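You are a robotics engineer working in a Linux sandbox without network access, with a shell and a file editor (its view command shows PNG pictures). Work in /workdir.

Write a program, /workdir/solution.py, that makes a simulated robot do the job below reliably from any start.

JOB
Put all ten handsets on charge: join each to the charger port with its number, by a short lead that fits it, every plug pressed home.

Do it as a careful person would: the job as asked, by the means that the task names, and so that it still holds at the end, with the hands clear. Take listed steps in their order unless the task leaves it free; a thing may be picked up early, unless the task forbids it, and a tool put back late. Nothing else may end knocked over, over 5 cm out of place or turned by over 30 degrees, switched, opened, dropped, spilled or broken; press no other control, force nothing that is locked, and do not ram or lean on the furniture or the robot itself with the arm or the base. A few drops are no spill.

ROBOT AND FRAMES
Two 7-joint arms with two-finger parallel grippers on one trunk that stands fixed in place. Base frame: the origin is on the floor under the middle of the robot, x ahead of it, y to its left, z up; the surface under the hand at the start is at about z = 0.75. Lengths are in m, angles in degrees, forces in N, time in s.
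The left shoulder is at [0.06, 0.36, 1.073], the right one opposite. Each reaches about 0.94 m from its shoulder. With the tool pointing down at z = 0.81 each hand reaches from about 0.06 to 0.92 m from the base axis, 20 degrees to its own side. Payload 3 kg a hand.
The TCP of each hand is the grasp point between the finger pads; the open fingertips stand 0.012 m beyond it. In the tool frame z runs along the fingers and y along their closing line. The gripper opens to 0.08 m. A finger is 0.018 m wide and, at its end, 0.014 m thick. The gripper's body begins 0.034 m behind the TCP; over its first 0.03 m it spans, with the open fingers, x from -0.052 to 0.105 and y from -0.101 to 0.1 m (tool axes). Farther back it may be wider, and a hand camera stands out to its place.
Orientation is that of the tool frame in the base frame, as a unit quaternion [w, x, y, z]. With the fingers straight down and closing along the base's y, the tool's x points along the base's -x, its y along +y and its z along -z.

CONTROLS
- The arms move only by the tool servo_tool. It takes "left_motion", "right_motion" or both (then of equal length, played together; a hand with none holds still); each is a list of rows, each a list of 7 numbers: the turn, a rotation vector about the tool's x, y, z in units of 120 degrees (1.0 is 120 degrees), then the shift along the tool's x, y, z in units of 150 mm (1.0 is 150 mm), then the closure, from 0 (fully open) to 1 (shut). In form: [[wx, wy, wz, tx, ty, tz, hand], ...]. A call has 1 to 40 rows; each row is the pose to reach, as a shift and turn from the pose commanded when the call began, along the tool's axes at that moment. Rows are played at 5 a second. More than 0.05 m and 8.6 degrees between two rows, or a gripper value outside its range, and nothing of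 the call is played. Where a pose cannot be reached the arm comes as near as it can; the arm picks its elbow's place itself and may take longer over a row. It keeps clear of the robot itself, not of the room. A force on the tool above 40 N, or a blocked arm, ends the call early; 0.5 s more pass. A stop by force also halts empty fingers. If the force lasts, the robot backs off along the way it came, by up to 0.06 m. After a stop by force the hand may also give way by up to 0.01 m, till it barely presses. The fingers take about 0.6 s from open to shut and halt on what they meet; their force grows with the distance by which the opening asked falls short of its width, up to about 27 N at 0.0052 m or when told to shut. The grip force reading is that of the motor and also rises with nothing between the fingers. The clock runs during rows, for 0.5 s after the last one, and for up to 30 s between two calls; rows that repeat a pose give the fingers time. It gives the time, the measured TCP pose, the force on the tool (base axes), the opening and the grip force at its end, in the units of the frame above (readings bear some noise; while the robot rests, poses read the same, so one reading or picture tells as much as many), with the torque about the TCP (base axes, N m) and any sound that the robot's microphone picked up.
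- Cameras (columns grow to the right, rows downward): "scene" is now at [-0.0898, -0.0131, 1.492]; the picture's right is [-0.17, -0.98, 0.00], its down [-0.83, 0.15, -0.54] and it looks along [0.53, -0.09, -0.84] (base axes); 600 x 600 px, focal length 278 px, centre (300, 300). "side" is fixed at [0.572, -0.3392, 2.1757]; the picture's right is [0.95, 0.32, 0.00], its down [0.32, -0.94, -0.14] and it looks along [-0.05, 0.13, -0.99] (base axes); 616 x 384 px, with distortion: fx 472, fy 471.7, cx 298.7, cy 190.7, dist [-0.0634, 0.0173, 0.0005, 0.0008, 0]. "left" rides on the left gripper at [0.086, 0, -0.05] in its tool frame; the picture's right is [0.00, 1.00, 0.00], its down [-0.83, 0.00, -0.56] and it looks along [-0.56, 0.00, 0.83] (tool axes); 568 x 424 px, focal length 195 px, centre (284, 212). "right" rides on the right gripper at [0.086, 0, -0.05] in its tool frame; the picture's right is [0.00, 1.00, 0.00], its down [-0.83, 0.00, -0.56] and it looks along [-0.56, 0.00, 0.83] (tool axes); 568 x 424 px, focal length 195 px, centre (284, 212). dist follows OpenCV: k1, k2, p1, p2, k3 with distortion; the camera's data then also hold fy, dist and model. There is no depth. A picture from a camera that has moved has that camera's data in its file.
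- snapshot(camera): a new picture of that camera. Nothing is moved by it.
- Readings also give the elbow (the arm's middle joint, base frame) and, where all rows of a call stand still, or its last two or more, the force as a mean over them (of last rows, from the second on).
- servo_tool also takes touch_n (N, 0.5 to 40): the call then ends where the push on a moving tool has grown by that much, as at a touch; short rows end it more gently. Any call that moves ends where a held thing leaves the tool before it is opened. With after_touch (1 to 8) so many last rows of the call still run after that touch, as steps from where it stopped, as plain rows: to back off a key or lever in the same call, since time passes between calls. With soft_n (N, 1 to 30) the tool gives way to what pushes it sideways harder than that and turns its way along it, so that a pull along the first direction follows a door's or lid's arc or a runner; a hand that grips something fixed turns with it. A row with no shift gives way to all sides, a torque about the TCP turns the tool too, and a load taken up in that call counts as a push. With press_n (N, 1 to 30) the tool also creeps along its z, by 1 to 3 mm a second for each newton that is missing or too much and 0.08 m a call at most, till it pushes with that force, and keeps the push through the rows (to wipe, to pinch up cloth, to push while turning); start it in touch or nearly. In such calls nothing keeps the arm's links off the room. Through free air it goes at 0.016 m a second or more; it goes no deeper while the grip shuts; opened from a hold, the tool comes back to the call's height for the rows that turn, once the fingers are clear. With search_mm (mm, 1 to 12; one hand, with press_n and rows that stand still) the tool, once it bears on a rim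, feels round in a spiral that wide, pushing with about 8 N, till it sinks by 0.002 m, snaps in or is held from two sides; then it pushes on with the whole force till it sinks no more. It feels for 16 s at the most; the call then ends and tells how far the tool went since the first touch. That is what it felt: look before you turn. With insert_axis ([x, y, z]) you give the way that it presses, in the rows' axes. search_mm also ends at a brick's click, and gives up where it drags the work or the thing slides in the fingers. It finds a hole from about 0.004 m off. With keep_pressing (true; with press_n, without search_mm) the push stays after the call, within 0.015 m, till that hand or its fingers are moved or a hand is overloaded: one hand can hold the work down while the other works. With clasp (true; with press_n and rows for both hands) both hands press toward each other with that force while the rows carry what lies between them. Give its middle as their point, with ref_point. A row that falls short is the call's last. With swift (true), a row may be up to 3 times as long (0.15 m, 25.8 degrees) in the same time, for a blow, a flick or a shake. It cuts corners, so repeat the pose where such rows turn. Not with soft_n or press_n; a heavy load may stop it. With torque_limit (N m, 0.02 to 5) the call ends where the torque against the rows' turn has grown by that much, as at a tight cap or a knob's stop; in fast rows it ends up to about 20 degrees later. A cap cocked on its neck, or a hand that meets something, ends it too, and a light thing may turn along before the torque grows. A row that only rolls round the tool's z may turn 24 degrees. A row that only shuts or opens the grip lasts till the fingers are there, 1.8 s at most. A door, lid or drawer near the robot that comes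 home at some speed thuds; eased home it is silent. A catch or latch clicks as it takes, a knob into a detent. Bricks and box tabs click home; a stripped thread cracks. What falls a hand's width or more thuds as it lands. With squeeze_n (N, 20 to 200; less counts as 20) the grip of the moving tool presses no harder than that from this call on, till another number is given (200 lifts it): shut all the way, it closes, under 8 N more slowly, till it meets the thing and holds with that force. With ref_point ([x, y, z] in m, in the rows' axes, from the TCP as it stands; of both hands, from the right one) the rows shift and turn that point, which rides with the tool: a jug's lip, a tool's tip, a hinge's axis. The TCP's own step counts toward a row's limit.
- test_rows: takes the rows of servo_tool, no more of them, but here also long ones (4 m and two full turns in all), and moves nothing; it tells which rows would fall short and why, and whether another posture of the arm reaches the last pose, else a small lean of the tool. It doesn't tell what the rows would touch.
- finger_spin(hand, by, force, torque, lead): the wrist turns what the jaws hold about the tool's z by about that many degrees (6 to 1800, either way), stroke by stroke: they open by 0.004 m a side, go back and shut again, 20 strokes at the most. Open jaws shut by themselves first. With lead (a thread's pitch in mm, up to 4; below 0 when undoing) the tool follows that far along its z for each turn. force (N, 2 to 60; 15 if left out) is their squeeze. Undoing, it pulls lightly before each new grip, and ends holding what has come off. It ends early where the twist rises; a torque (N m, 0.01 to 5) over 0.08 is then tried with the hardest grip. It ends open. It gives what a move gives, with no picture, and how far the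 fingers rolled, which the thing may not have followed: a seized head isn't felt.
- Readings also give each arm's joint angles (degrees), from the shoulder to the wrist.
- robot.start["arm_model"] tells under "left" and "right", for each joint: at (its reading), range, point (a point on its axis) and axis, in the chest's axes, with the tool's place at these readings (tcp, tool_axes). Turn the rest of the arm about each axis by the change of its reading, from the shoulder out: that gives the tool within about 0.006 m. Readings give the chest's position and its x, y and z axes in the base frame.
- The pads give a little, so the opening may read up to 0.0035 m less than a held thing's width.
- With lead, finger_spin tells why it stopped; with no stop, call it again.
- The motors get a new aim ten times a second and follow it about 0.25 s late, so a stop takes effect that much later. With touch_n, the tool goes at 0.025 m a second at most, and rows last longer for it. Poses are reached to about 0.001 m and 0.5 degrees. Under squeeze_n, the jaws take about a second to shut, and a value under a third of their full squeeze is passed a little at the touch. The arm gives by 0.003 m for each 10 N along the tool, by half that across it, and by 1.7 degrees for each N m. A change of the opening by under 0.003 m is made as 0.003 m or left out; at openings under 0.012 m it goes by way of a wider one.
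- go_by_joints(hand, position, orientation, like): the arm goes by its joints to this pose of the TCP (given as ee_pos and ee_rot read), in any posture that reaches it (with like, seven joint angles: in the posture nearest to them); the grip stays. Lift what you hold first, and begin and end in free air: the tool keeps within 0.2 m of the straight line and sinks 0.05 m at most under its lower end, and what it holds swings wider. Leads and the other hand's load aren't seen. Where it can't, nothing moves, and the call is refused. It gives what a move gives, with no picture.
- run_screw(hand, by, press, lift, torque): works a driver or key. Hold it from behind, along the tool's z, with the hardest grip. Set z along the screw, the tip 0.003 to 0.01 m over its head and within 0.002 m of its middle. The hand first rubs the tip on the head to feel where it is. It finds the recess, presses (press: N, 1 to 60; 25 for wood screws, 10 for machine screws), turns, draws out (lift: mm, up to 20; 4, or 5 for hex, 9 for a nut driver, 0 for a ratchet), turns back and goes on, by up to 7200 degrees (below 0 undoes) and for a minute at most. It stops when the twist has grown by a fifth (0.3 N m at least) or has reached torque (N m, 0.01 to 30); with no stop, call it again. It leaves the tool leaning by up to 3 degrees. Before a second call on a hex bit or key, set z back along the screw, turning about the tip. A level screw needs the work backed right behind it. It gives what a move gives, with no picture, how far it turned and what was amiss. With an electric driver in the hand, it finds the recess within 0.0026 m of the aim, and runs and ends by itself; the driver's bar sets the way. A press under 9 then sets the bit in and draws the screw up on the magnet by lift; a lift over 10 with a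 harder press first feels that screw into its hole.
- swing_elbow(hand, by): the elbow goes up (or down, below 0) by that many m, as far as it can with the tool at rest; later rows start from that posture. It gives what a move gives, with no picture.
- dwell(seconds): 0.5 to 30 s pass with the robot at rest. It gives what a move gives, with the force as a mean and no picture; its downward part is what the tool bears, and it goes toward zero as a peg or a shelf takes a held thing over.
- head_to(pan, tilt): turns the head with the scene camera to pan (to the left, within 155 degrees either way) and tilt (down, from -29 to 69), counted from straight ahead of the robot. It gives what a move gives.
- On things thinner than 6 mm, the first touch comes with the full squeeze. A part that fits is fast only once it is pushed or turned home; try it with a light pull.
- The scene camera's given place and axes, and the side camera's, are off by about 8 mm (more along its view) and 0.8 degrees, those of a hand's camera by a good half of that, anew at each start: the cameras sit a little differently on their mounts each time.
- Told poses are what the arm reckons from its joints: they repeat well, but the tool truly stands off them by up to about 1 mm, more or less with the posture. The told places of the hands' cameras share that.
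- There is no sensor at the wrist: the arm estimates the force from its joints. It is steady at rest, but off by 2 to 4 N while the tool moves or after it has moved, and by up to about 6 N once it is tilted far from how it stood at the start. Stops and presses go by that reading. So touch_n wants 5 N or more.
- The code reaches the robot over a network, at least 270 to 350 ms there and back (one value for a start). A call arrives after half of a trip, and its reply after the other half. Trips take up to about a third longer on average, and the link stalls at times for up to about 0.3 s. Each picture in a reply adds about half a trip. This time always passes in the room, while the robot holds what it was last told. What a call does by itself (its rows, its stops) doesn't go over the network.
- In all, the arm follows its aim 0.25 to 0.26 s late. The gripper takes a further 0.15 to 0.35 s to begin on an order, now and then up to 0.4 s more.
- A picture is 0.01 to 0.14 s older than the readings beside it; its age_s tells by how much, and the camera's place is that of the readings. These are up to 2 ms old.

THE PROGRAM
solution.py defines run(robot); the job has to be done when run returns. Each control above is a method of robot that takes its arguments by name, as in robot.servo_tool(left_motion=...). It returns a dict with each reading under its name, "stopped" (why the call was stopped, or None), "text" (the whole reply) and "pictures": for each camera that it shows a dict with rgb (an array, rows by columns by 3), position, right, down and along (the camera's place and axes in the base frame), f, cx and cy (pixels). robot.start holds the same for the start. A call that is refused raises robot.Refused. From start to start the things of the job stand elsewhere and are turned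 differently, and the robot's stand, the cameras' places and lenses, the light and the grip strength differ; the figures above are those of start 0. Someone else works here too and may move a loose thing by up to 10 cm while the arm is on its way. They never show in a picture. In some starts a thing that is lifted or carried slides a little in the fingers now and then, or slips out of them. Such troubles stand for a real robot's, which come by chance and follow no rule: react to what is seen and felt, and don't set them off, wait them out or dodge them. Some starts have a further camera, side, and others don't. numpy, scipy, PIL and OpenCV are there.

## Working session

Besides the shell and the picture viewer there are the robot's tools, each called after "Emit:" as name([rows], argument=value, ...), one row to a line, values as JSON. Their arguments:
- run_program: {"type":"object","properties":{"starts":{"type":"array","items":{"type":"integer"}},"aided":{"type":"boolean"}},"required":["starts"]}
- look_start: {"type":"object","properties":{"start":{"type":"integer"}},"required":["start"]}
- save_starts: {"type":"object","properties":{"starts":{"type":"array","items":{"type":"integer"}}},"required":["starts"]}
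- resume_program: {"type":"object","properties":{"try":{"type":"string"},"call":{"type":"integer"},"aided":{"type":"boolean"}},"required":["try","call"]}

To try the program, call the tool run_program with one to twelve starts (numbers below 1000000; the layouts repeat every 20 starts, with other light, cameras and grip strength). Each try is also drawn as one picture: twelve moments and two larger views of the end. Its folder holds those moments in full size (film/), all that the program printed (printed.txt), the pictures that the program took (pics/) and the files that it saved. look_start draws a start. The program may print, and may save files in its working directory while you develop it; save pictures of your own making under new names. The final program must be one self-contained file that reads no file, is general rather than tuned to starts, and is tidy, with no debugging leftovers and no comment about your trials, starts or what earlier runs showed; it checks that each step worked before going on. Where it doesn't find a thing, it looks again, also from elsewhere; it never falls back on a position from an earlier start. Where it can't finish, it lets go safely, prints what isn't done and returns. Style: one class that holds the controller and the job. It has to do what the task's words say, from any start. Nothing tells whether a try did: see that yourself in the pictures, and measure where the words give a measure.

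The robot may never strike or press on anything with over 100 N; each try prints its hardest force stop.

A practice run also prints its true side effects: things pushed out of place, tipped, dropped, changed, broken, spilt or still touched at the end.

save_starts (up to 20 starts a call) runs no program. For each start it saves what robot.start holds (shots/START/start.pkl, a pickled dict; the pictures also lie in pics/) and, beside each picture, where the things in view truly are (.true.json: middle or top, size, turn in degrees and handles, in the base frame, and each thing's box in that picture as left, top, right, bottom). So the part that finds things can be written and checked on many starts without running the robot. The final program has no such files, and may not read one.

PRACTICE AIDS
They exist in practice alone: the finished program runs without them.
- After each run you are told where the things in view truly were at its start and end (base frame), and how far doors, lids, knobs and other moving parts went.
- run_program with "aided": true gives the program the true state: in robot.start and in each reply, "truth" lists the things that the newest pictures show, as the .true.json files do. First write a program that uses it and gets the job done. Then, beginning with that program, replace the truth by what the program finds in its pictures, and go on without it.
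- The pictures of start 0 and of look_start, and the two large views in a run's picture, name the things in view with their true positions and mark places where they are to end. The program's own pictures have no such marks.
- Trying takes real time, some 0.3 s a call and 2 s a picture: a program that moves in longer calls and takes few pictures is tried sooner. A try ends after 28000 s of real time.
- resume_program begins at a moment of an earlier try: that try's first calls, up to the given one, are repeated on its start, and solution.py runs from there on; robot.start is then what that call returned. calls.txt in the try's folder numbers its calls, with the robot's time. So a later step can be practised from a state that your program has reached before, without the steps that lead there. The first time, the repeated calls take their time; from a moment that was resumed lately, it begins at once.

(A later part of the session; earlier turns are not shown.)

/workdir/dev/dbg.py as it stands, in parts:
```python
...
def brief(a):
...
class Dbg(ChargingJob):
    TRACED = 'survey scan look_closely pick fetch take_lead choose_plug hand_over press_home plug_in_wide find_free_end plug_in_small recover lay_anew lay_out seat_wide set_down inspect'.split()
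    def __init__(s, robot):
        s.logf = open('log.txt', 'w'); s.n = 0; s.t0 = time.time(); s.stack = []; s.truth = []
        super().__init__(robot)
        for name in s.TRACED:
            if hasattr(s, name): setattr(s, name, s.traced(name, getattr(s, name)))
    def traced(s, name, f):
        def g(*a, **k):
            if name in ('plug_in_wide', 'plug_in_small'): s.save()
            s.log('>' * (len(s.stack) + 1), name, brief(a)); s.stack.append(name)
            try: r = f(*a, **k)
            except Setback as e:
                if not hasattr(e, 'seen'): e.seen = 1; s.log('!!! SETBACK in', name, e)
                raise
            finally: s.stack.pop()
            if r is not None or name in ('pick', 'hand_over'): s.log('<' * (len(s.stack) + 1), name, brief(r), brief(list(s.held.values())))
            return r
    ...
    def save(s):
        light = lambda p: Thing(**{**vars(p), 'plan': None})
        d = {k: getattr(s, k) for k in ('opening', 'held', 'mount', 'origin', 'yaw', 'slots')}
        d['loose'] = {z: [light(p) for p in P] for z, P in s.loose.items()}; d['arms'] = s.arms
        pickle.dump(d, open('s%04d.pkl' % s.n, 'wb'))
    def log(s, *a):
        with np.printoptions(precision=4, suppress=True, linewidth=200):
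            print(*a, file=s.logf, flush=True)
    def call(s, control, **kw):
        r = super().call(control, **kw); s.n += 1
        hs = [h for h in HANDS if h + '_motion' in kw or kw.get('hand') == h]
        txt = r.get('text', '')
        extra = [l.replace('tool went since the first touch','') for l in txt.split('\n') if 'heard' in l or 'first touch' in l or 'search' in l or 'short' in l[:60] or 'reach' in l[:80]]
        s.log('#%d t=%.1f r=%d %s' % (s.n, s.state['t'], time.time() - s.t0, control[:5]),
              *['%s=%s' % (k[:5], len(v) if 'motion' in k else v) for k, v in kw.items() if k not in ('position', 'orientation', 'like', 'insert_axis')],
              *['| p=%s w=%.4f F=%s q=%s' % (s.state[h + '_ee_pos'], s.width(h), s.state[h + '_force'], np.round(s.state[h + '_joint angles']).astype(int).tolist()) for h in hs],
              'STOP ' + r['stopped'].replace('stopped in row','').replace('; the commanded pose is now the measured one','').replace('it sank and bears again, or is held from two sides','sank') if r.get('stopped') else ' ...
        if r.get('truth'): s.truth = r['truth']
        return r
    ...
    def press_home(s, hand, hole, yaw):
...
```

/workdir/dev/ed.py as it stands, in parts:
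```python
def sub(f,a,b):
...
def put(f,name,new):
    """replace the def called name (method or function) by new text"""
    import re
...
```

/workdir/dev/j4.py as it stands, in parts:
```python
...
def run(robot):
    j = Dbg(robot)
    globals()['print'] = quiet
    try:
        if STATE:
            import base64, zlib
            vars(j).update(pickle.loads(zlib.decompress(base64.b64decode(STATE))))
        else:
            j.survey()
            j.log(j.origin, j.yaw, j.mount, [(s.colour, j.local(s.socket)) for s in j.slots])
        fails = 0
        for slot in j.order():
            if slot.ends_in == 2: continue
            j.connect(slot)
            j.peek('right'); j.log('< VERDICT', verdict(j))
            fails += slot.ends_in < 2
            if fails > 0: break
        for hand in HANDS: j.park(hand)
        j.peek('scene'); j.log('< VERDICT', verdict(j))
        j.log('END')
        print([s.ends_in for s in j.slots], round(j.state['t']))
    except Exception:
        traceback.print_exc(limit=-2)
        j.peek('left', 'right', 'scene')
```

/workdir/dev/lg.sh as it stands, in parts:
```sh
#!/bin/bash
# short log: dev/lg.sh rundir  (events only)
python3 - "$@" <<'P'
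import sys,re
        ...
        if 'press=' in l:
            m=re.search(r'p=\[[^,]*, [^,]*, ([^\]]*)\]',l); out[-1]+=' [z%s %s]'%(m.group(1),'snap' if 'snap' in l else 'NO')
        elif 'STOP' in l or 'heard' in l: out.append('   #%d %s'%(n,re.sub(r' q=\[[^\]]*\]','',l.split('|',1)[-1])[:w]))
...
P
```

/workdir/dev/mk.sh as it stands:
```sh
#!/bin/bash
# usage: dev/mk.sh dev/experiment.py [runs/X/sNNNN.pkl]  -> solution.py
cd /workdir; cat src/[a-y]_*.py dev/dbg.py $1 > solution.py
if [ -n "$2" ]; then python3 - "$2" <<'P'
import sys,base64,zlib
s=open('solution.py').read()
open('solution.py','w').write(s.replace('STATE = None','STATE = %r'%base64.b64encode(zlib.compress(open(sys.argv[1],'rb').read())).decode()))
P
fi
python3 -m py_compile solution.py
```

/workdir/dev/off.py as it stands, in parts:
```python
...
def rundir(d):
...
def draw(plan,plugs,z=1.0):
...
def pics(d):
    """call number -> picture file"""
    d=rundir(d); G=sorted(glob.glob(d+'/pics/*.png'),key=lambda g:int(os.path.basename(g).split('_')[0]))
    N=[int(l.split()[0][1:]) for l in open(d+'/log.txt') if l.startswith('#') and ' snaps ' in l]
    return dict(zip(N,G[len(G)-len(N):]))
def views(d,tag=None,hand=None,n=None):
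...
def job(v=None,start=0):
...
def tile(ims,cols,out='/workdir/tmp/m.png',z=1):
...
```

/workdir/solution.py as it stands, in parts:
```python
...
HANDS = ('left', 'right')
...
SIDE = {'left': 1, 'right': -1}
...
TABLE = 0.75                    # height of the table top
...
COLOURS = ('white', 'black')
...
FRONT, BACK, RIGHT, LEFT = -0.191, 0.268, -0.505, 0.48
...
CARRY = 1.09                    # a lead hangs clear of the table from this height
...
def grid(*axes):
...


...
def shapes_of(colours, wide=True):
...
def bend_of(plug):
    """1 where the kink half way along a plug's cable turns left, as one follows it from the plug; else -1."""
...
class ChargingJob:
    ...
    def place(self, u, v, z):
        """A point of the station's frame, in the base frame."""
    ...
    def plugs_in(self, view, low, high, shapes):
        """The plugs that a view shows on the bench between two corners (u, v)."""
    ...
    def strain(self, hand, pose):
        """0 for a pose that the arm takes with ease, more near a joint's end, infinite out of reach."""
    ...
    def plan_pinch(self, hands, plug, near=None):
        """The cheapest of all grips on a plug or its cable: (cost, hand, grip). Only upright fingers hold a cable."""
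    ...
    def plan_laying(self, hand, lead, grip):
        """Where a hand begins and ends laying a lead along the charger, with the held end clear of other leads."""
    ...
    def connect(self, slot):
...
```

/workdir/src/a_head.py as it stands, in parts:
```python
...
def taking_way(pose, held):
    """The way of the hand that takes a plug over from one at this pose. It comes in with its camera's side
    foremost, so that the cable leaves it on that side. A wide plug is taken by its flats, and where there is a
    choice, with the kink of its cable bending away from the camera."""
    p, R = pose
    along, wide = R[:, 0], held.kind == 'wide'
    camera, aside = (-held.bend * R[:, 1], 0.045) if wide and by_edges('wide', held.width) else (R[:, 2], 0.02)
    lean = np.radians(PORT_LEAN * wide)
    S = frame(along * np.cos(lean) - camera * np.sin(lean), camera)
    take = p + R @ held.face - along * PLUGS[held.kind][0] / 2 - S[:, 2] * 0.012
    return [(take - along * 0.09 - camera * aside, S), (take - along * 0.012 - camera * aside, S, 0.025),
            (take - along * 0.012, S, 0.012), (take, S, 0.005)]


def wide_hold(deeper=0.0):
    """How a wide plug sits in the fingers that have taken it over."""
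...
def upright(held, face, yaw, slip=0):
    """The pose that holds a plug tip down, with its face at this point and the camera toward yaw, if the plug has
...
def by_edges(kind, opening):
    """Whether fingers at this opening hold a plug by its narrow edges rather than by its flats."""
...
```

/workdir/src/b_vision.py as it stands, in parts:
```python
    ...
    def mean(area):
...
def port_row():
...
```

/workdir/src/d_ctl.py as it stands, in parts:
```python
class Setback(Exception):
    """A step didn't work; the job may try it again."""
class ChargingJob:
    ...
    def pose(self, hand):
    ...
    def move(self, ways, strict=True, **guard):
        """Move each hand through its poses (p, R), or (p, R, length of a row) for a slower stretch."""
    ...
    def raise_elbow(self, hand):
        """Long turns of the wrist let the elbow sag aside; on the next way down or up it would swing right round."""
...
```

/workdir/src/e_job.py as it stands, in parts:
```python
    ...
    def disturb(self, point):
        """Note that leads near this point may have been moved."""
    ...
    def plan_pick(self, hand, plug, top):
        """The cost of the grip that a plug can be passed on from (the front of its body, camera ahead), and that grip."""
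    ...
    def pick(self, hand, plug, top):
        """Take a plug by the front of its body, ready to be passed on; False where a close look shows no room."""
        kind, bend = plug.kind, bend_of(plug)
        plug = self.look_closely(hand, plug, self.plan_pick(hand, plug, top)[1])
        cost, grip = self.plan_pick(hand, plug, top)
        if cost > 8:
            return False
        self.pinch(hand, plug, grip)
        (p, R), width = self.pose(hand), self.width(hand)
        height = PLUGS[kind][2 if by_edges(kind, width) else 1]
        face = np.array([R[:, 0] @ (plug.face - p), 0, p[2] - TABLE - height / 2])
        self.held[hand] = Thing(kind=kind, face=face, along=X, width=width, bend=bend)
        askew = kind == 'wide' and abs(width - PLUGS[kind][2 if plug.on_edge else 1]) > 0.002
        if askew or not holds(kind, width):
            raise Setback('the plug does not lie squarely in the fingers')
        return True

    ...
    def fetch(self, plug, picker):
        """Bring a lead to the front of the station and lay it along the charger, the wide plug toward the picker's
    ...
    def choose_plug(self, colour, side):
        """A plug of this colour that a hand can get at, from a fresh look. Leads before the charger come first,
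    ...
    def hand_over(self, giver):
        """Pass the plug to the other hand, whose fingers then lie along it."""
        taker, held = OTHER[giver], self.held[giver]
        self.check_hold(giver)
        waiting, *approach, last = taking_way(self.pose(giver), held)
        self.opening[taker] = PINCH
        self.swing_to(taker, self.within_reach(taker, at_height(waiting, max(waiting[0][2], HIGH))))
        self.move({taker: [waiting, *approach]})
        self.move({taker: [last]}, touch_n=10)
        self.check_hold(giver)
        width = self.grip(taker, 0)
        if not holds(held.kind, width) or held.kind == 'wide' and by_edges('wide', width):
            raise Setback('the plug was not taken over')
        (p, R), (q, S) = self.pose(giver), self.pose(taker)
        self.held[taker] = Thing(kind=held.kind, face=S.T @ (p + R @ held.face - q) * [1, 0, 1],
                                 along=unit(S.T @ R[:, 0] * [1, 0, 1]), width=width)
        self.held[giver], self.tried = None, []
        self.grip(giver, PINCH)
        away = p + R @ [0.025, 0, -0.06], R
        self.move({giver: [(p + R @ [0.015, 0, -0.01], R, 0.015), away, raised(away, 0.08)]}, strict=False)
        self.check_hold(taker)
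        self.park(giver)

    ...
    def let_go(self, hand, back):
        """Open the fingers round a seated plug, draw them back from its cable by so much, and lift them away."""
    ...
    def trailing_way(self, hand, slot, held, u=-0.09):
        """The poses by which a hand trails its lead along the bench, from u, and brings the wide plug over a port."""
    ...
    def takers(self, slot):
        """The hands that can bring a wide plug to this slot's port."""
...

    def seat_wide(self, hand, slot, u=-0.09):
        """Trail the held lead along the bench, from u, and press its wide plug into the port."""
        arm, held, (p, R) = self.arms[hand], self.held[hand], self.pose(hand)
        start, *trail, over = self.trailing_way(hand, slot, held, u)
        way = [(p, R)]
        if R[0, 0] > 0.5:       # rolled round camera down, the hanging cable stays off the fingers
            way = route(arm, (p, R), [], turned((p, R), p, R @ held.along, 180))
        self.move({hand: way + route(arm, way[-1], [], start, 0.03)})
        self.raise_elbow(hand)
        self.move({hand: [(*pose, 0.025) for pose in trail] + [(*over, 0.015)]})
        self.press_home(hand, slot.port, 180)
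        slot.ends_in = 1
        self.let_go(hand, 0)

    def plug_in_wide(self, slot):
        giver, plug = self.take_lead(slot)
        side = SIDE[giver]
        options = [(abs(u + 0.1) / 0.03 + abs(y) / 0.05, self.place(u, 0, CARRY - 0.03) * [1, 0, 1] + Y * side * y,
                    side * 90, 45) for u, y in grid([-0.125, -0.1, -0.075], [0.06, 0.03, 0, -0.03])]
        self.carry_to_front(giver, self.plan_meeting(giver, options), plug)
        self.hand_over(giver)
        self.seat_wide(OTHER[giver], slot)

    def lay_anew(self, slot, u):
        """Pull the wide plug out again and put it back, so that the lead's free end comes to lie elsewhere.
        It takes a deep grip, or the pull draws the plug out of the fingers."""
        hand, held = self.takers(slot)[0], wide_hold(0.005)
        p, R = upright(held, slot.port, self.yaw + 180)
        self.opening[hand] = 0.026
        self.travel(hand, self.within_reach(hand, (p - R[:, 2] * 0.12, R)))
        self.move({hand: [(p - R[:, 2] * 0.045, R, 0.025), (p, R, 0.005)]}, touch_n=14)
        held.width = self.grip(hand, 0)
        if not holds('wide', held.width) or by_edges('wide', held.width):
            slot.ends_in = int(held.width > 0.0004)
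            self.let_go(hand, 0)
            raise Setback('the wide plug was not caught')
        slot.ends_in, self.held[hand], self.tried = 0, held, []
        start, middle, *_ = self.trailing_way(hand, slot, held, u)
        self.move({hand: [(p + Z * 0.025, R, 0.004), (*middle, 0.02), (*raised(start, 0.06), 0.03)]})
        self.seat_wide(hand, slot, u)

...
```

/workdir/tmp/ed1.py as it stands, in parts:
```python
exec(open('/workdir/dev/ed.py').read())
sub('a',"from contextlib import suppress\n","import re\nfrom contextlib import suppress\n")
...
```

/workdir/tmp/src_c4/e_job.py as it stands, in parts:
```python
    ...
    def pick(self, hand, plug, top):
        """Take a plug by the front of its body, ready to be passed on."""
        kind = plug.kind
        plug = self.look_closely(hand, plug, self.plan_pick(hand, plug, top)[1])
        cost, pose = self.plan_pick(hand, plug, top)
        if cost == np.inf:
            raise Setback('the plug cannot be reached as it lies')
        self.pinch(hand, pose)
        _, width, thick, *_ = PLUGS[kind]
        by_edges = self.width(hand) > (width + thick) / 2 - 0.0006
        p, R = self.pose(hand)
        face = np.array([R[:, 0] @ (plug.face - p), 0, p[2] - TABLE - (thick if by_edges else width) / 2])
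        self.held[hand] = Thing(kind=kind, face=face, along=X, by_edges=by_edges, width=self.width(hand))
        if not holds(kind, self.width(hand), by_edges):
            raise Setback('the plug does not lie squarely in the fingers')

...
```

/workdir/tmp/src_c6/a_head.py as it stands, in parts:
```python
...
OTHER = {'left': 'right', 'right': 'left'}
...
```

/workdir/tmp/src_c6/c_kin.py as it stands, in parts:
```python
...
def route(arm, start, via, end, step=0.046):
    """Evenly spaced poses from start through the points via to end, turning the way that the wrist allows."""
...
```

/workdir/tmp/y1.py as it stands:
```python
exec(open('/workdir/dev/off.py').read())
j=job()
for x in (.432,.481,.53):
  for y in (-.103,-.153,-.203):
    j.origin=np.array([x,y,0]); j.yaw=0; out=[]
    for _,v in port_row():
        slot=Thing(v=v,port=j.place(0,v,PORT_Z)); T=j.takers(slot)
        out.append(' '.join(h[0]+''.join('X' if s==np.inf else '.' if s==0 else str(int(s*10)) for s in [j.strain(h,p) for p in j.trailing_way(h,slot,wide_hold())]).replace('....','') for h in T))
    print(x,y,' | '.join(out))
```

```bash
cd /workdir; python3 - <<'P'
s=open('dev/j4.py').read()
s=s.replace("            j.connect(slot)\n","            j.limit = j.state['t'] + 600\n            j.connect(slot)\n").replace("    except Exception:\n","    except Exception:\n        j.limit = 1e9\n")
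open('dev/j4.py','w').write(s)
s=open('dev/dbg.py').read()
s=s.replace("    def call(s, control, **kw):\n","    limit = 1e9\n    def call(s, control, **kw):\n        if s.state['t'] > s.limit: raise RuntimeError('too long')\n")
s=s.replace("if name in ('plug_in_wide', 'plug_in_small'): s.save()","if name in ('plug_in_wide', 'plug_in_small', 'seat_wide', 'press_home'): s.save()")
s=s.replace("if r is not None or name in ('pick', 'hand_over')","if r is not None and r is not True or name in ('pick', 'hand_over')")
open('dev/dbg.py','w').write(s)
s=open('dev/lg.sh').read()
s=s.replace("""elif re.match(r'<+ (pick|hand_over)',l): out[-1]+=' w'+re.findall(r' w ([\\d.]+)',l0)[0][3:]""","""elif re.match(r'<+ (pick|hand_over)',l): out[-1]+=' w'+(re.findall(r' w ([\\d.]+)',l0)+['...--'])[0][3:]""")
s=s.replace("""out[-1]+=' [z%s %s]'%(m.group(1),'snap' if 'snap' in l else 'NO')""","""d=re.search(r' : (\\[.*?\\])',l); out[-1]+=' [%s%.1f%s%s]'%('' if 'searc' in l else 'R',float(m.group(1))*1000,' %.0f,%.0f,%.0f'%tuple(1000*v for v in eval(d.group(1))) if d and 'snap' not in l else '','+' if 'snap' in l else '')""")
s=s.replace("""l=re.sub(r'(\\d\\.\\d\\d\\d)\\d',r'\\1',""","""l=re.sub(r'(\\d\\.\\d\\d\\d)\\d',r'\\1',l); l=re.sub(r'[\\[\\]<>]|(?<=\\D)0(?=\\.)','',l[3:]).join([l[:3],'']) if 0 else l; l=(lambda x:x)(""")
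open('dev/lg.sh','w').write(s)
P
dev/lg.sh 022_start4 | head -8; dev/mk.sh dev/j4.py; python3 -m pyflakes solution.py 2>/dev/null | head; cat > tmp/y3.py <<'E'
exec(open('/workdir/dev/off.py').read())
# dry planning on recorded views
for run in ('022_start2','022_start13','022_start4'):
    V=views(run,'scan')[:7]; j=job(V[0])
    for v in V:
        P=j.plugs_in(v,(FRONT,RIGHT),(BACK,LEFT),shapes_of(COLOURS))
        for p in P:
            if p.kind!='wide': continue
            t=time.time(); out=[]
            for picker in HANDS:
                c,h,g=j.plan_pinch(HANDS,p,SIDE[picker]); toward=SIDE[picker]
                if g is None: out.append('none'); continue
                spots=[(abs(turn)/50+abs(v_-toward*0.05)/0.3,j.place(-0.125,v_,0),j.yaw+toward*(95+turn)) for v_,turn in grid(np.arange(-0.17,0.3,0.025),[0,20,-25]) if v_-toward*0.3<LEFT]
                try: s,e=j.plan_laying(h,g,spots,np.zeros((0,3)),j.place(0.025,-toward*0.2,CARRY-0.045-TABLE)-j.origin,picker); r='y%.2f yaw%d st%.1f/%.1f'%(e[0][1],np.degrees(np.arctan2(e[1][1,0],e[1][0,0])),j.strain(h,s),j.strain(h,e))
                except Setback: r='NOPLACE'
                out.append('%s: %.1f %s s%d %s'%(picker[0],c,h[0],g.side,r))
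            print(run[4:],brief(p),bend_of(p),*out,'%.1fs'%(time.time()-t))
E
python3 tmp/y3.py | sort -u -k1,6 | head -40
```

```text
26 wide [<slot 9>]
35 fetch [<b wide 0.92 (0.284,-0.319) 107 c45>]
55 pick [right <b wide 0.89 (0.305,-0.054) 260 c26> w151 w073 [800.5+]
81 pick [left <b black edge 0.78 (0.320,-0.205) 110 c30> w071 w071 [897.2+]
104 wide [<slot 10>]
111 fetch [<w wide 0.86 (0.431,-0.395) 98 c45>]
125 pick [right <w wide 0.92 (0.309,-0.055) 272 c26> w151 w073 [803.8+]
151 pick [left <w white edge 0.78 (0.318,-0.242) 107 c30> w060 w060 [929.1+]
start13 <b wide 0.62 (0.5622,-0.4917) 86 c0> -1 l: 0.0 r s180 y-0.10 yaw-84 st0.0/0.0 r: 0.7 r s0 y-0.15 yaw-94 st0.0/0.0 0.9s
start13 <b wide 0.62 (0.5625,-0.4914) 85 c0> -1 l: 0.0 r s180 y-0.10 yaw-84 st0.0/0.0 r: 0.8 r s0 y-0.15 yaw-94 st0.0/0.0 0.8s
start13 <b wide 0.75 (0.3849,-0.2888) 119 c9> -1 l: 0.3 l s0 y-0.12 yaw95 st0.0/0.0 r: 0.3 l s180 y-0.15 yaw85 st0.0/0.0 0.4s
start13 <b wide 0.77 (0.5633,-0.4951) 77 c45> 1 l: 0.0 r s180 y-0.10 yaw-84 st0.0/0.0 r: 0.6 r s0 y-0.15 yaw-94 st0.0/0.0 0.8s
start13 <b wide 0.78 (0.5636,-0.4951) 77 c45> 1 l: 0.0 r s180 y-0.10 yaw-84 st0.0/0.0 r: 0.6 r s0 y-0.15 yaw-94 st0.0/0.0 1.3s
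start13 <b wide 0.81 (0.3857,-0.4571) 121 c45> 1 l: 3.5 r s180 y-0.10 yaw-84 st0.0/0.0 r: 3.5 r s0 y-0.15 yaw-94 st0.0/0.0 1.3s
start13 <b wide 0.82 (0.3854,-0.2915) 122 c45> 1 l: 0.3 l s0 y-0.12 yaw95 st0.0/0.0 r: 0.3 l s180 y-0.15 yaw85 st0.0/0.0 0.4s
start13 <b wide 0.86 (0.4041,-0.1364) 254 c26> 1 l: 1.3 l s0 y-0.12 yaw95 st0.0/0.0 r: 0.0 l s180 y-0.15 yaw85 st0.0/0.0 0.5s
start13 <b wide edge 0.66 (0.5627,-0.4804) 80 c3> 1 l: 0.0 r s180 y-0.10 yaw-84 st0.0/0.0 r: 1.5 r s180 y-0.17 yaw110 st0.0/0.0 0.9s
start13 <b wide edge 0.66 (0.5628,-0.4814) 79 c2> 1 l: 0.0 r s180 y-0.10 yaw-84 st0.0/0.0 r: 1.5 r s0 y-0.15 yaw-94 st0.0/0.0 1.0s
start13 <w wide 0.72 (0.3497,-0.3343) 96 c18> 1 l: 0.3 l s0 y-0.12 yaw95 st0.0/0.0 r: 0.3 l s180 y-0.15 yaw85 st0.0/0.0 0.3s
start13 <w wide 0.75 (0.3483,-0.3344) 99 c45> 1 l: 0.3 l s0 y-0.12 yaw95 st0.0/0.0 r: 0.3 l s180 y-0.15 yaw85 st0.0/0.0 0.4s
start13 <w wide 0.75 (0.4821,0.0821) 291 c45> -1 l: 0.6 l s0 y-0.12 yaw95 st0.0/0.0 r: 0.0 l s180 y-0.15 yaw85 st0.0/0.0 0.6s
start13 <w wide 0.76 (0.3485,-0.3341) 99 c45> 1 l: 0.3 l s0 y-0.12 yaw95 st0.0/0.0 r: 0.3 l s180 y-0.15 yaw85 st0.0/0.0 0.4s
start13 <w wide 0.76 (0.4819,0.0832) 291 c45> -1 l: 4.2 r s180 y-0.10 yaw-84 st0.0/0.0 r: 3.4 l s180 y-0.15 yaw85 st0.0/0.0 0.7s
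start13 <w wide 0.76 (0.4822,0.0825) 291 c45> -1 l: 0.5 l s0 y-0.12 yaw95 st0.0/0.0 r: 0.0 l s180 y-0.15 yaw85 st0.0/0.0 0.4s
start13 <w wide 0.78 (0.3705,-0.3586) 92 c45> 1 l: 0.7 l s0 y-0.15 yaw95 st0.0/0.0 r: 1.0 l s180 y-0.15 yaw85 st0.0/0.0 2.0s
start13 <w wide 0.82 (0.3914,-0.0325) 297 c16> -1 l: 0.0 l s0 y-0.12 yaw95 st0.0/0.0 r: 0.0 l s180 y-0.15 yaw85 st0.0/0.0 0.3s
start13 <w wide 0.83 (0.3914,-0.0329) 297 c16> -1 l: 0.0 l s0 y-0.12 yaw95 st0.0/0.0 r: 0.0 l s180 y-0.15 yaw85 st0.0/0.0 0.3s
start13 <w wide 0.83 (0.3919,-0.0328) 297 c16> -1 l: 0.0 l s0 y-0.12 yaw95 st0.0/0.0 r: 0.0 l s180 y-0.15 yaw85 st0.0/0.0 0.3s
start13 <w wide 0.84 (0.3713,-0.3593) 90 c13> -1 l: 0.7 l s0 y-0.15 yaw95 st0.0/0.0 r: 1.3 l s180 y-0.15 yaw85 st0.0/0.0 1.5s
start13 <w wide 0.84 (0.3916,-0.0325) 297 c16> -1 l: 0.0 l s0 y-0.12 yaw95 st0.0/0.0 r: 0.0 l s180 y-0.15 yaw85 st0.0/0.0 0.3s
start13 <w wide edge 0.67 (0.4121,-0.3482) 92 c18> -1 l: 0.8 r s180 y-0.10 yaw-84 st0.0/0.0 r: 0.8 r s0 y-0.15 yaw-94 st0.0/0.0 0.4s
start13 <w wide edge 0.80 (0.3970,-0.3179) 93 c23> -1 l: 2.4 l s0 y-0.12 yaw95 st0.0/0.0 r: 2.4 l s180 y-0.15 yaw85 st0.0/0.0 0.5s
start13 <w wide edge 0.84 (0.3988,-0.3304) 91 c45> -1 l: 4.4 r s180 y-0.10 yaw-84 st0.0/0.0 r: 4.4 r s0 y-0.15 yaw-94 st0.0/0.0 2.2s
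start2 <b wide 0.72 (0.5085,-0.4016) 90 c1> 1 l: 0.0 r s180 y-0.02 yaw-84 st0.0/0.0 r: 0.5 r s0 y-0.07 yaw-94 st0.0/0.0 0.8s
start2 <b wide 0.73 (0.5082,-0.4027) 92 c1> -1 l: 0.0 r s180 y-0.02 yaw-84 st0.0/0.0 r: 0.5 r s0 y-0.07 yaw-94 st0.0/0.0 0.8s
start2 <b wide 0.73 (0.5092,-0.4019) 88 c0> -1 l: 0.0 r s180 y-0.02 yaw-84 st0.0/0.0 r: 0.5 r s0 y-0.07 yaw-94 st0.0/0.0 0.9s
start2 <b wide 0.79 (0.3151,-0.4039) 88 c45> 1 l: 1.0 l s0 y-0.05 yaw115 st0.0/0.0 r: 0.9 l s180 y-0.07 yaw85 st0.0/0.0 1.6s
start2 <b wide 0.85 (0.4596,-0.3666) 52 c45> 1 l: 0.6 r s180 y-0.02 yaw-84 st0.0/0.0 r: 2.1 r s180 y-0.05 yaw65 st0.0/0.0 0.9s
start2 <b wide 0.88 (0.5091,-0.4005) 86 c45> 1 l: 4.5 r s180 y-0.02 yaw-84 st0.0/0.0 r: 4.6 r s0 y-0.07 yaw-94 st0.0/0.0 1.0s
start2 <b wide 0.88 (0.5094,-0.4004) 86 c45> 1 l: 4.8 r s180 y-0.02 yaw-84 st0.0/0.0 r: 5.1 r s0 y-0.07 yaw-94 st0.0/0.0 0.9s
start2 <b wide 0.91 (0.3490,-0.0544) 246 c24> -1 l: 0.7 l s0 y-0.05 yaw95 st0.0/0.0 r: 0.0 l s180 y-0.07 yaw85 st0.0/0.0 0.3s
start2 <b wide edge 0.81 (0.3839,0.1948) 131 c15> -1 l: 3.2 l s0 y-0.05 yaw95 st0.0/0.0 r: 3.8 r s0 y-0.07 yaw-94 st0.0/0.0 0.5s
start2 <b wide edge 0.87 (0.5261,-0.3866) 50 c45> -1 l: 0.0 r s180 y-0.02 yaw-84 st0.0/0.0 r: 1.1 r s0 y-0.07 yaw-69 st0.0/0.0 0.8s
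start2 <w wide 0.87 (0.3323,0.0599) 281 c45> -1 l: 0.5 l s0 y-0.05 yaw95 st0.0/0.0 r: 0.0 l s180 y-0.07 yaw85 st0.0/0.0 0.5s
start2 <w wide 0.87 (0.3810,-0.3218) 92 c45> 1 l: 0.3 l s0 y-0.05 yaw95 st0.0/0.0 r: 0.6 l s180 y-0.07 yaw85 st0.0/0.0 0.3s
start2 <w wide 0.88 (0.3318,0.0601) 281 c45> -1 l: 0.6 l s0 y-0.05 yaw95 st0.0/0.0 r: 0.0 l s180 y-0.07 yaw85 st0.0/0.0 0.5s
start2 <w wide 0.88 (0.3323,0.0600) 281 c45> -1 l: 0.5 l s0 y-0.05 yaw95 st0.0/0.0 r: 0.0 l s180 y-0.07 yaw85 st0.0/0.0 0.5s
start2 <w wide 0.88 (0.3477,0.1496) 288 c45> -1 l: 4.3 r s180 y-0.02 yaw-84 st0.0/0.0 r: 3.8 r s0 y-0.07 yaw-94 st0.0/0.0 0.8s
```

```bash
cd /workdir; cat > tmp/y4.py <<'E'
exec(open('/workdir/dev/off.py').read())
ims=[]
for run in ('022_start2','022_start13','022_start4','022_start1'):
    L=open(rundir(run)+'/log.txt').read().split('\n'); n=0; ns=[]; last=None
    for l in L:
        if l.startswith('#'):
            n=int(l.split()[0][1:])
            if 'snaps' in l: last=n
        if '> pick [right' in l: ns.append(last)
    for v in views(run,n=ns[:3]):
        j=job(v); P=j.plugs_in(v,(FRONT,-0.05),(-0.02,0.42),shapes_of(COLOURS))
        if P:
            im=draw(P[0].plan,P,1.0); cv2.putText(im,' '.join('%d'%bend_of(p) for p in P if p.kind=='wide'),(3,14),0,0.5,(255,255,0),1); ims.append(im)
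tile(ims,2)
E
python3 tmp/y4.py
```

```text
(no output)
```

View /workdir/tmp/m.png

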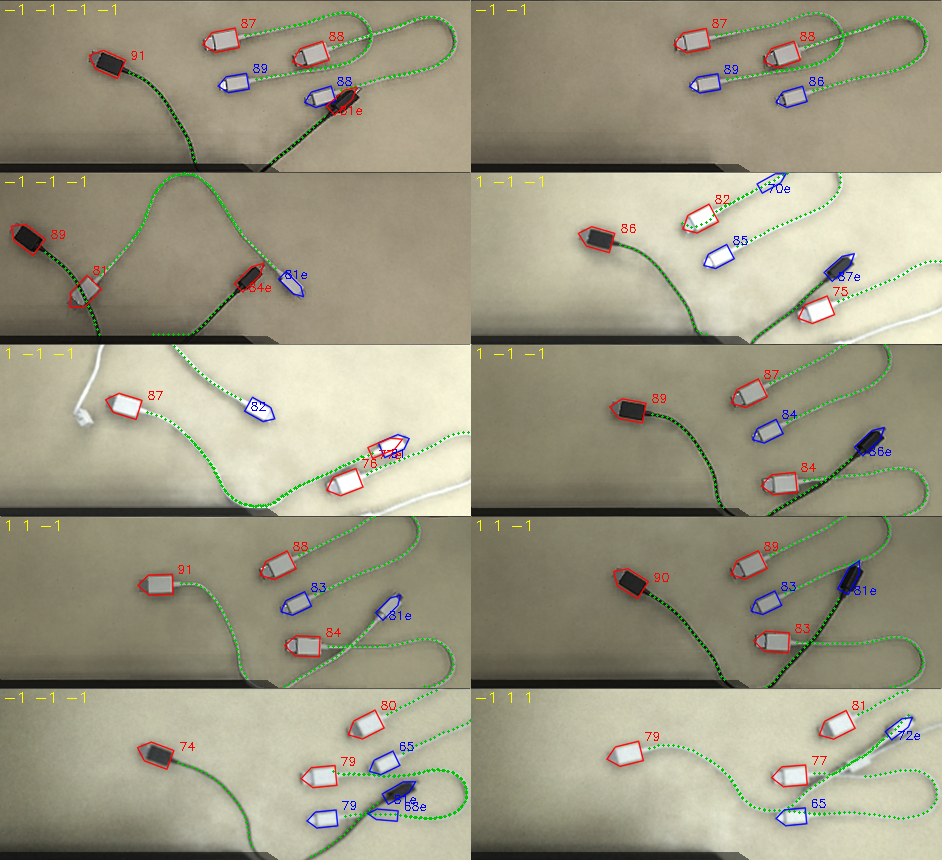

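```bash
cd /workdir; cat > tmp/y5.py <<'E'
exec(open('/workdir/dev/off.py').read())
import re
ims=[]
for run in ('022_start1','022_start2','022_start4','022_start13'):
    L=open(rundir(run)+'/log.txt').read().split('\n'); n=0; first=None; state=0
    for i,l in enumerate(L):
        if l.startswith('#'):
            n=int(l.split()[0][1:])
            if state==1 and 'go_by hand=left' in l: q=re.search(r'q=\[(.*?)\]',l).group(1); q7=int(q.split(',')[-1]); state=2
            if state==3 and 'snaps' in l:
                v=views(run,n=n)[0]; j=job(v); sv=port_row()[slot-1][1]
                P=j.plugs_in(v,(FRONT,sv-0.12),(0.03,sv+0.24),shapes_of(COLOURS))
                if P:
                    im=draw(P[0].plan,P,0.8); cv2.putText(im,'%s s%d %s q7=%d'%(run[9:],slot,first,q7),(3,12),0,0.42,(255,255,0),1); ims.append(im)
                state=0
        if '> plug_in_wide' in l: first=None; slot=int(re.search(r'slot (\d+)',l).group(1))
        m=re.search(r'> (fetch|pick) .*?\(([-\d.]+),([-\d.]+)\)',l)
        if m and first is None: first='R' if float(m.group(3))<-0.25 else 'L' if float(m.group(3))>0.02 else 'F'
        if '> hand_over [right' in l: state=1
        if '> find_free_end' in l and state==2: state=3
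tile(ims,4)
E
python3 tmp/y5.py
```

```text
(no output)
```

View /workdir/tmp/m.png

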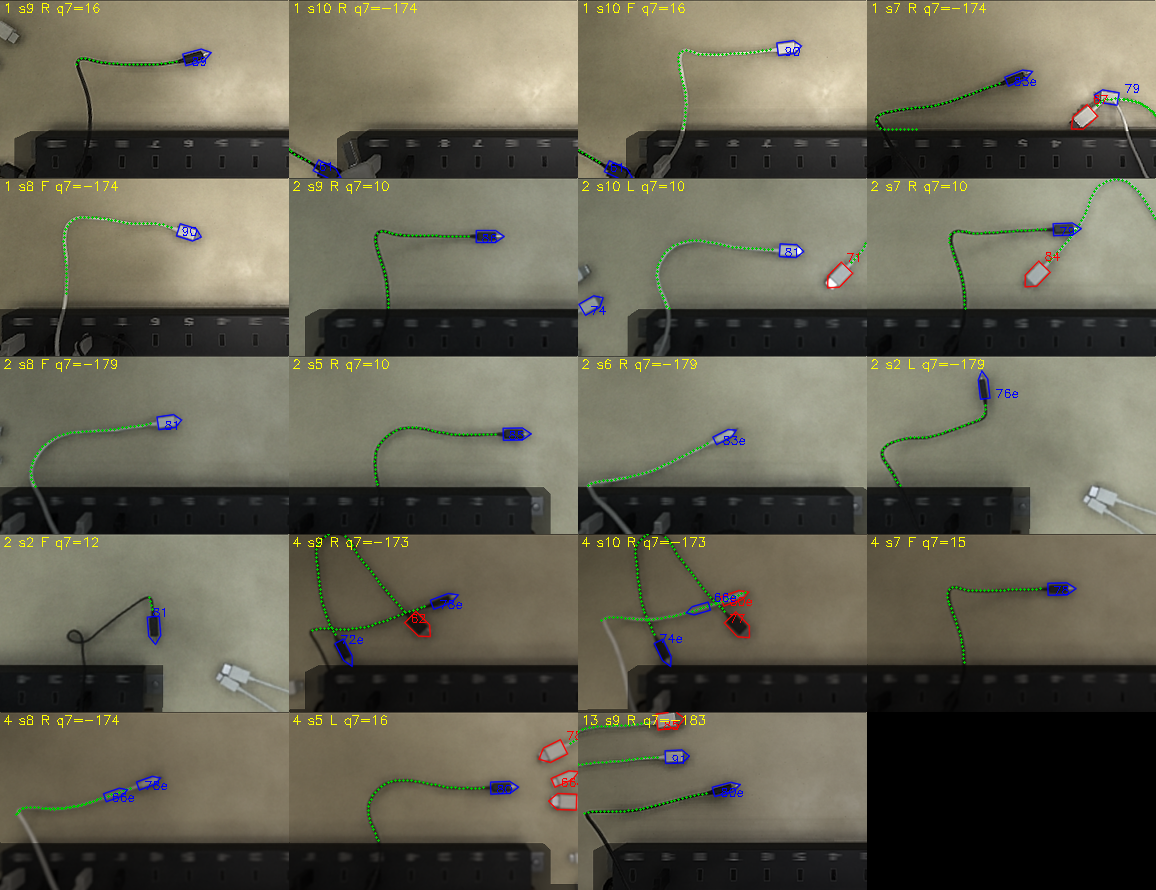

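```bash
cd /workdir; cat > tmp/ed2.py <<'E'
exec(open('/workdir/dev/ed.py').read())
put('b','bend_of','')
sub('a','''A wide plug is taken by its flats, and where there is a
    choice, with the kink of its cable bending away from the camera."""''','''A wide plug is taken by its flats."""''')
sub('a',"""    camera, aside = (-held.bend * R[:, 1], 0.045) if wide and by_edges('wide', held.width) else (R[:, 2], 0.02)
""","""    crosswise = wide and by_edges('wide', held.width)
    camera, aside = (-np.sign(R[0, 1]) * R[:, 1], 0.045) if crosswise else (R[:, 2], 0.02)
""")
sub('e',"kind, bend = plug.kind, bend_of(plug)","kind = plug.kind")
sub('e',", width=width, bend=bend)",", width=width)")
put('e','take_lead','''
    def take_lead(self, hand, colour):
        """End with the wide plug of a lead of this colour in the hand; gives the plug as it lay.
        On edge, the two plugs of a lead look much alike, so such a plug is first laid down anew."""
        for fetches in range(8):
            plug = self.choose_plug(colour, -SIDE[hand])
            ready = plug.kind == 'wide' and (fetches > 1 or not plug.on_edge)
            if ready and self.plan_pick(hand, plug, CARRY)[0] < 3 + 0.5 * fetches and self.pick(hand, plug, CARRY):
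                self.disturb(plug.middle)
                return plug
            self.fetch(plug, hand)
        raise Setback('no lead could be laid ready')
''')
put('e','takers','''
    def taker(self, slot):
        """The hand that brings a wide plug to this slot's port: the left one, unless that is a strain on it."""
        def effort(hand):
            way = [min(3, self.strain(hand, pose)) for pose in self.trailing_way(hand, slot, wide_hold())]
            return 2 * self.strain(hand, upright(wide_hold(), slot.port, self.yaw + 180)) + np.mean(way)

        return min(HANDS, key=lambda hand: effort(hand) + 0.3 * (hand == 'right'))
''')
sub('e',"self.takers(slot)[0], wide_hold","self.taker(slot), wide_hold")
sub('e',"""        giver, plug = self.take_lead(slot)
        side = SIDE[giver]
""","""        giver = OTHER[self.taker(slot)]
        plug, side = self.take_lead(giver, slot.colour), SIDE[giver]
""")
put('e','seat_wide','''
    def seat_wide(self, hand, slot, u=-0.09):
        """Trail the held lead along the bench, from u, and press its wide plug into the port."""
        start, *trail, over = self.trailing_way(hand, slot, self.held[hand], u)
        self.move({hand: route(self.arms[hand], self.pose(hand), [], start, 0.03)})
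        self.raise_elbow(hand)
        self.move({hand: [(*pose, 0.025) for pose in trail] + [(*over, 0.015)]})
        self.press_home(hand, slot.port, 180)
        slot.ends_in = 1
        self.let_go(hand, 0)
''')
E
python3 tmp/ed2.py; sed -i 's/T=j.takers(slot)/T=[j.taker(slot)]/' tmp/y1.py; python3 tmp/y1.py; dev/mk.sh dev/j4.py
```

```text
0.432 -0.103 l32.. | l0... | l | l | l | l | l | l | l | l
0.432 -0.153 l | l | l | l | l | l | l | l | l | l
0.432 -0.203 l | l | l | l | l | l | l | l | l | l
0.481 -0.103 l | l | l | l | l | l | l | l | l | l
0.481 -0.153 l | l | l | l | l | l | l | l | l | l
0.481 -0.203 l | l | l | l | l | l | l | l | l | r.435
0.53 -0.103 l | l | l | l | l | l | l | l | l | l
0.53 -0.153 l | l | l | l | l | l | l | l | l | l
0.53 -0.203 l | l | l | l | l | l | l | l | r | r
```

Emit:
run_program(starts=[13,6,7,10], aided=true)

```text
start 13: the program ran to its end; ended at 2441 s after 1059 calls; force stops 4, the hardest at 40 N; side effects: cs lead9 a on the floor; cs lead9 b on the floor; picture: runs/026_start13/film.png
truly, at the start (base frame, m): short white lead middle [0.769, 0.152, 0.752]; wide white plug middle [0.724, 0.076, 0.754], turned -113.0 degrees; narrow white plug middle [0.764, 0.062, 0.753], turned 69.0 degrees; short black lead middle [0.454, -0.532, 0.753]; wide black plug middle [0.393, -0.465, 0.755], turned 121.0 degrees; round-pin black plug middle [0.429, -0.446, 0.754], turned -27.0 degrees; short white lead middle [0.599, 0.205, 0.752]; wide white plug middle [0.584, 0.117, 0.754], turned -86.0 degrees; narrow white plug middle [0.626, 0.12, 0.753], turned 97.0 degrees; short white lead middle [0.366, 0.065, 0.752]; wide white plug middle [0.387, -0.022, 0.754], turned -63.0 degrees; narrow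 white plug middle [0.424, -0.003, 0.753], turned 122.0 degrees; short black lead middle [0.688, -0.632, 0.753]; wide black plug middle [0.668, -0.543, 0.754], turned 88.0 degrees; round-pin black plug middle [0.71, -0.544, 0.754], turned -6.0 degrees; short white lead middle [0.674, -0.564, 0.752]
truly, at the end (base frame, m): short white lead middle [0.538, -0.121, 0.903]; wide white plug middle [0.532, -0.109, 0.79], turned -89.0 degrees; narrow white plug middle [0.608, -0.108, 0.914], turned 89.0 degrees; short black lead middle [0.551, -0.365, 0.888]; wide black plug middle [0.532, -0.336, 0.79], turned 90.0 degrees; short white lead middle [0.536, -0.15, 0.905]; wide white plug middle [0.532, -0.146, 0.79], turned -89.0 degrees; narrow white plug middle [0.608, -0.146, 0.914], turned 89.0 degrees; short white lead middle [0.54, -0.314, 0.905]; wide white plug middle [0.533, -0.298, 0.79], turned -90.0 degrees; narrow white plug middle [0.609, -0.298, 0.914], turned 90.0 degrees; short black lead middle [0.574, -0.173, 0.847]; wide black plug middle [0.532, -0.185, 0.79], turned -90.0 degrees; round-pin black plug middle [0.609, -0.184, 0.884], turned 90.0 degrees; short white lead middle [0.543, -0.391, 0.899]; wide white plug middle [0.532, -0.374, 0.79], turned 90.0 degrees
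[0, 2, 2, 2, 2, 2, 2, 2, 2, 2] 2439

start 6: the program ran to its end; ended at 1686 s after 673 calls; force stops 0; side effects: none; picture: runs/026_start6/film.png
truly, at the start (base frame, m): short white lead middle [0.651, 0.181, 0.752]; wide white plug middle [0.625, 0.095, 0.754], turned -93.0 degrees; narrow white plug middle [0.667, 0.093, 0.753], turned 90.0 degrees; short black lead middle [0.32, -0.441, 0.752]; wide black plug middle [0.314, -0.35, 0.754], turned 80.0 degrees; round-pin black plug middle [0.356, -0.358, 0.754], turned -114.0 degrees; short white lead middle [0.454, 0.201, 0.752]; wide white plug middle [0.45, 0.111, 0.754], turned -79.0 degrees; narrow white plug middle [0.491, 0.12, 0.753], turned 104.0 degrees; short white lead middle [0.283, 0.112, 0.752]; wide white plug middle [0.311, 0.027, 0.754], turned -58.0 degrees; narrow white plug middle [0.347, 0.049, 0.753], turned 124.0 degrees; short black lead middle [0.607, -0.527, 0.752]; wide black plug middle [0.62, -0.438, 0.754], turned 64.0 degrees; round-pin black plug middle [0.659, -0.453, 0.754], turned -127.0 degrees; short white lead middle [0.6, -0.446, 0.753]
truly, at the end (base frame, m): short white lead middle [0.651, 0.181, 0.752]; wide white plug middle [0.625, 0.095, 0.754], turned -93.0 degrees; narrow white plug middle [0.667, 0.093, 0.753], turned 90.0 degrees; short black lead middle [0.466, -0.237, 0.879]; wide black plug middle [0.432, -0.21, 0.79], turned -90.0 degrees; round-pin black plug middle [0.508, -0.21, 0.883], turned -180.0 degrees; short white lead middle [0.44, -0.151, 0.898]; wide white plug middle [0.432, -0.172, 0.79], turned -90.0 degrees; narrow white plug middle [0.507, -0.172, 0.914], turned 90.0 degrees; short white lead middle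 [0.45, -0.292, 0.891]; wide white plug middle [0.432, -0.324, 0.79], turned -90.0 degrees; narrow white plug middle [0.508, -0.324, 0.914], turned 89.0 degrees; short black lead middle [0.308, -0.503, 0.757]; wide black plug middle [0.391, -0.497, 0.758], turned -24.0 degrees; round-pin black plug middle [0.396, -0.534, 0.757], turned 10.0 degrees; short white lead middle [0.432, -0.477, 0.757]
Traceback (most recent call last):
  File "solution.py", line 604, in play
    reply = self.call('servo_tool', **guard, **{hand + '_motion': [self.row(hand, *pose) for pose in poses]
  File "solution.py", line 1375, in call
    if s.state['t'] > s.limit: raise RuntimeError('too long')
                               ^^^^^^^^^^^^^^^^^^^^^^^^^^^^^^
RuntimeError: too long

start 7: the program ran to its end; ended at 1831 s after 733 calls; force stops 0; side effects: none; picture: runs/026_start7/film.png
truly, at the start (base frame, m): short white lead middle [0.552, 0.292, 0.752]; wide white plug middle [0.519, 0.208, 0.754], turned 101.0 degrees; narrow white plug middle [0.561, 0.203, 0.753], turned -34.0 degrees; short black lead middle [0.271, -0.498, 0.752]; wide black plug middle [0.299, -0.411, 0.754], turned 59.0 degrees; round-pin black plug middle [0.335, -0.433, 0.754], turned -137.0 degrees; short white lead middle [0.468, 0.219, 0.752]; wide white plug middle [0.456, 0.13, 0.754], turned -84.0 degrees; narrow white plug middle [0.498, 0.135, 0.753], turned 99.0 degrees; short white lead middle [0.292, 0.189, 0.752]; wide white plug middle [0.269, 0.103, 0.754], turned -91.0 degrees; narrow white plug middle [0.311, 0.102, 0.753], turned 127.0 degrees; short black lead middle [0.615, -0.436, 0.752]; wide black plug middle [0.606, -0.342, 0.754], turned -60.0 degrees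; round-pin black plug middle [0.644, -0.362, 0.754], turned -130.0 degrees; short white lead middle [0.521, -0.525, 0.753]
truly, at the end (base frame, m): short white lead middle [0.552, 0.292, 0.752]; wide white plug middle [0.519, 0.208, 0.754], turned -98.0 degrees; narrow white plug middle [0.561, 0.203, 0.753], turned 86.0 degrees; short black lead middle [0.472, -0.318, 0.874]; wide black plug middle [0.432, -0.286, 0.79], turned -90.0 degrees; round-pin black plug middle [0.508, -0.286, 0.884], turned -178.0 degrees; short white lead middle [0.467, 0.219, 0.752]; wide white plug middle [0.456, 0.13, 0.754], turned -85.0 degrees; narrow white plug middle [0.496, 0.135, 0.753], turned 106.0 degrees; short white lead middle [0.444, -0.224, 0.897]; wide white plug middle [0.432, -0.248, 0.79], turned -90.0 degrees; narrow white plug middle [0.509, -0.249, 0.914], turned 89.0 degrees; short black lead middle [0.468, -0.458, 0.755]; wide black plug middle [0.522, -0.405, 0.754], turned 84.0 degrees; round-pin black plug middle [0.553, -0.431, 0.754], turned 10.0 degrees; short white lead middle [0.405, -0.591, 0.752]
Traceback (most recent call last):
  File "solution.py", line 604, in play
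    reply = self.call('servo_tool', **guard, **{hand + '_motion': [self.row(hand, *pose) for pose in poses]
  File "solution.py", line 1375, in call
    if s.state['t'] > s.limit: raise RuntimeError('too long')
                               ^^^^^^^^^^^^^^^^^^^^^^^^^^^^^^
RuntimeError: too long

start 10: the program ran to its end; ended at 2189 s after 906 calls; force stops 0; side effects: none; picture: runs/026_start10/film.png
truly, at the start (base frame, m): short white lead middle [0.629, 0.173, 0.752]; wide white plug middle [0.599, 0.088, 0.754], turned -96.0 degrees; narrow white plug middle [0.64, 0.084, 0.753], turned 87.0 degrees; short black lead middle [0.254, -0.47, 0.752]; wide black plug middle [0.277, -0.382, 0.754], turned 62.0 degrees; round-pin black plug middle [0.316, -0.404, 0.755], turned 61.0 degrees; short white lead middle [0.454, 0.226, 0.752]; wide white plug middle [0.454, 0.137, 0.754], turned -76.0 degrees; narrow white plug middle [0.495, 0.147, 0.753], turned 107.0 degrees; short white lead middle [0.331, 0.201, 0.752]; wide white plug middle [0.293, 0.12, 0.754], turned -101.0 degrees; narrow white plug middle [0.334, 0.112, 0.753], turned 94.0 degrees; short black lead middle [0.62, -0.46, 0.752]; wide black plug middle [0.588, -0.374, 0.754], turned 82.0 degrees; round-pin black plug middle [0.63, -0.372, 0.754], turned -91.0 degrees; short white lead middle [0.589, -0.532, 0.752]
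truly, at the end (base frame, m): short white lead middle [0.442, -0.038, 0.902]; wide white plug middle [0.432, -0.058, 0.79], turned -90.0 degrees; narrow white plug middle [0.508, -0.058, 0.914], turned 90.0 degrees; short black lead middle [0.489, -0.113, 0.874]; wide black plug middle [0.432, -0.134, 0.79], turned -90.0 degrees; round-pin black plug middle [0.507, -0.135, 0.884], turned -179.0 degrees; short white lead middle [0.442, -0.074, 0.899]; wide white plug middle [0.432, -0.096, 0.789], turned -90.0 degrees; narrow white plug middle [0.507, -0.097, 0.914], turned 90.0 degrees; short white lead middle [0.454, -0.289, 0.885]; wide white plug middle [0.432, -0.324, 0.789], turned -90.0 degrees; narrow white plug middle [0.507, -0.324, 0.914], turned 90.0 degrees; short black lead middle [0.495, 0.001, 0.883]; wide black plug middle [0.432, -0.02, 0.79], turned -90.0 degrees; round-pin black plug middle [0.508, -0.021, 0.884], turned 179.0 degrees; short white lead middle [0.493, 0.039, 0.88]
[2, 2, 2, 2, 2, 2, 2, 2, 2, 2] 2188
```

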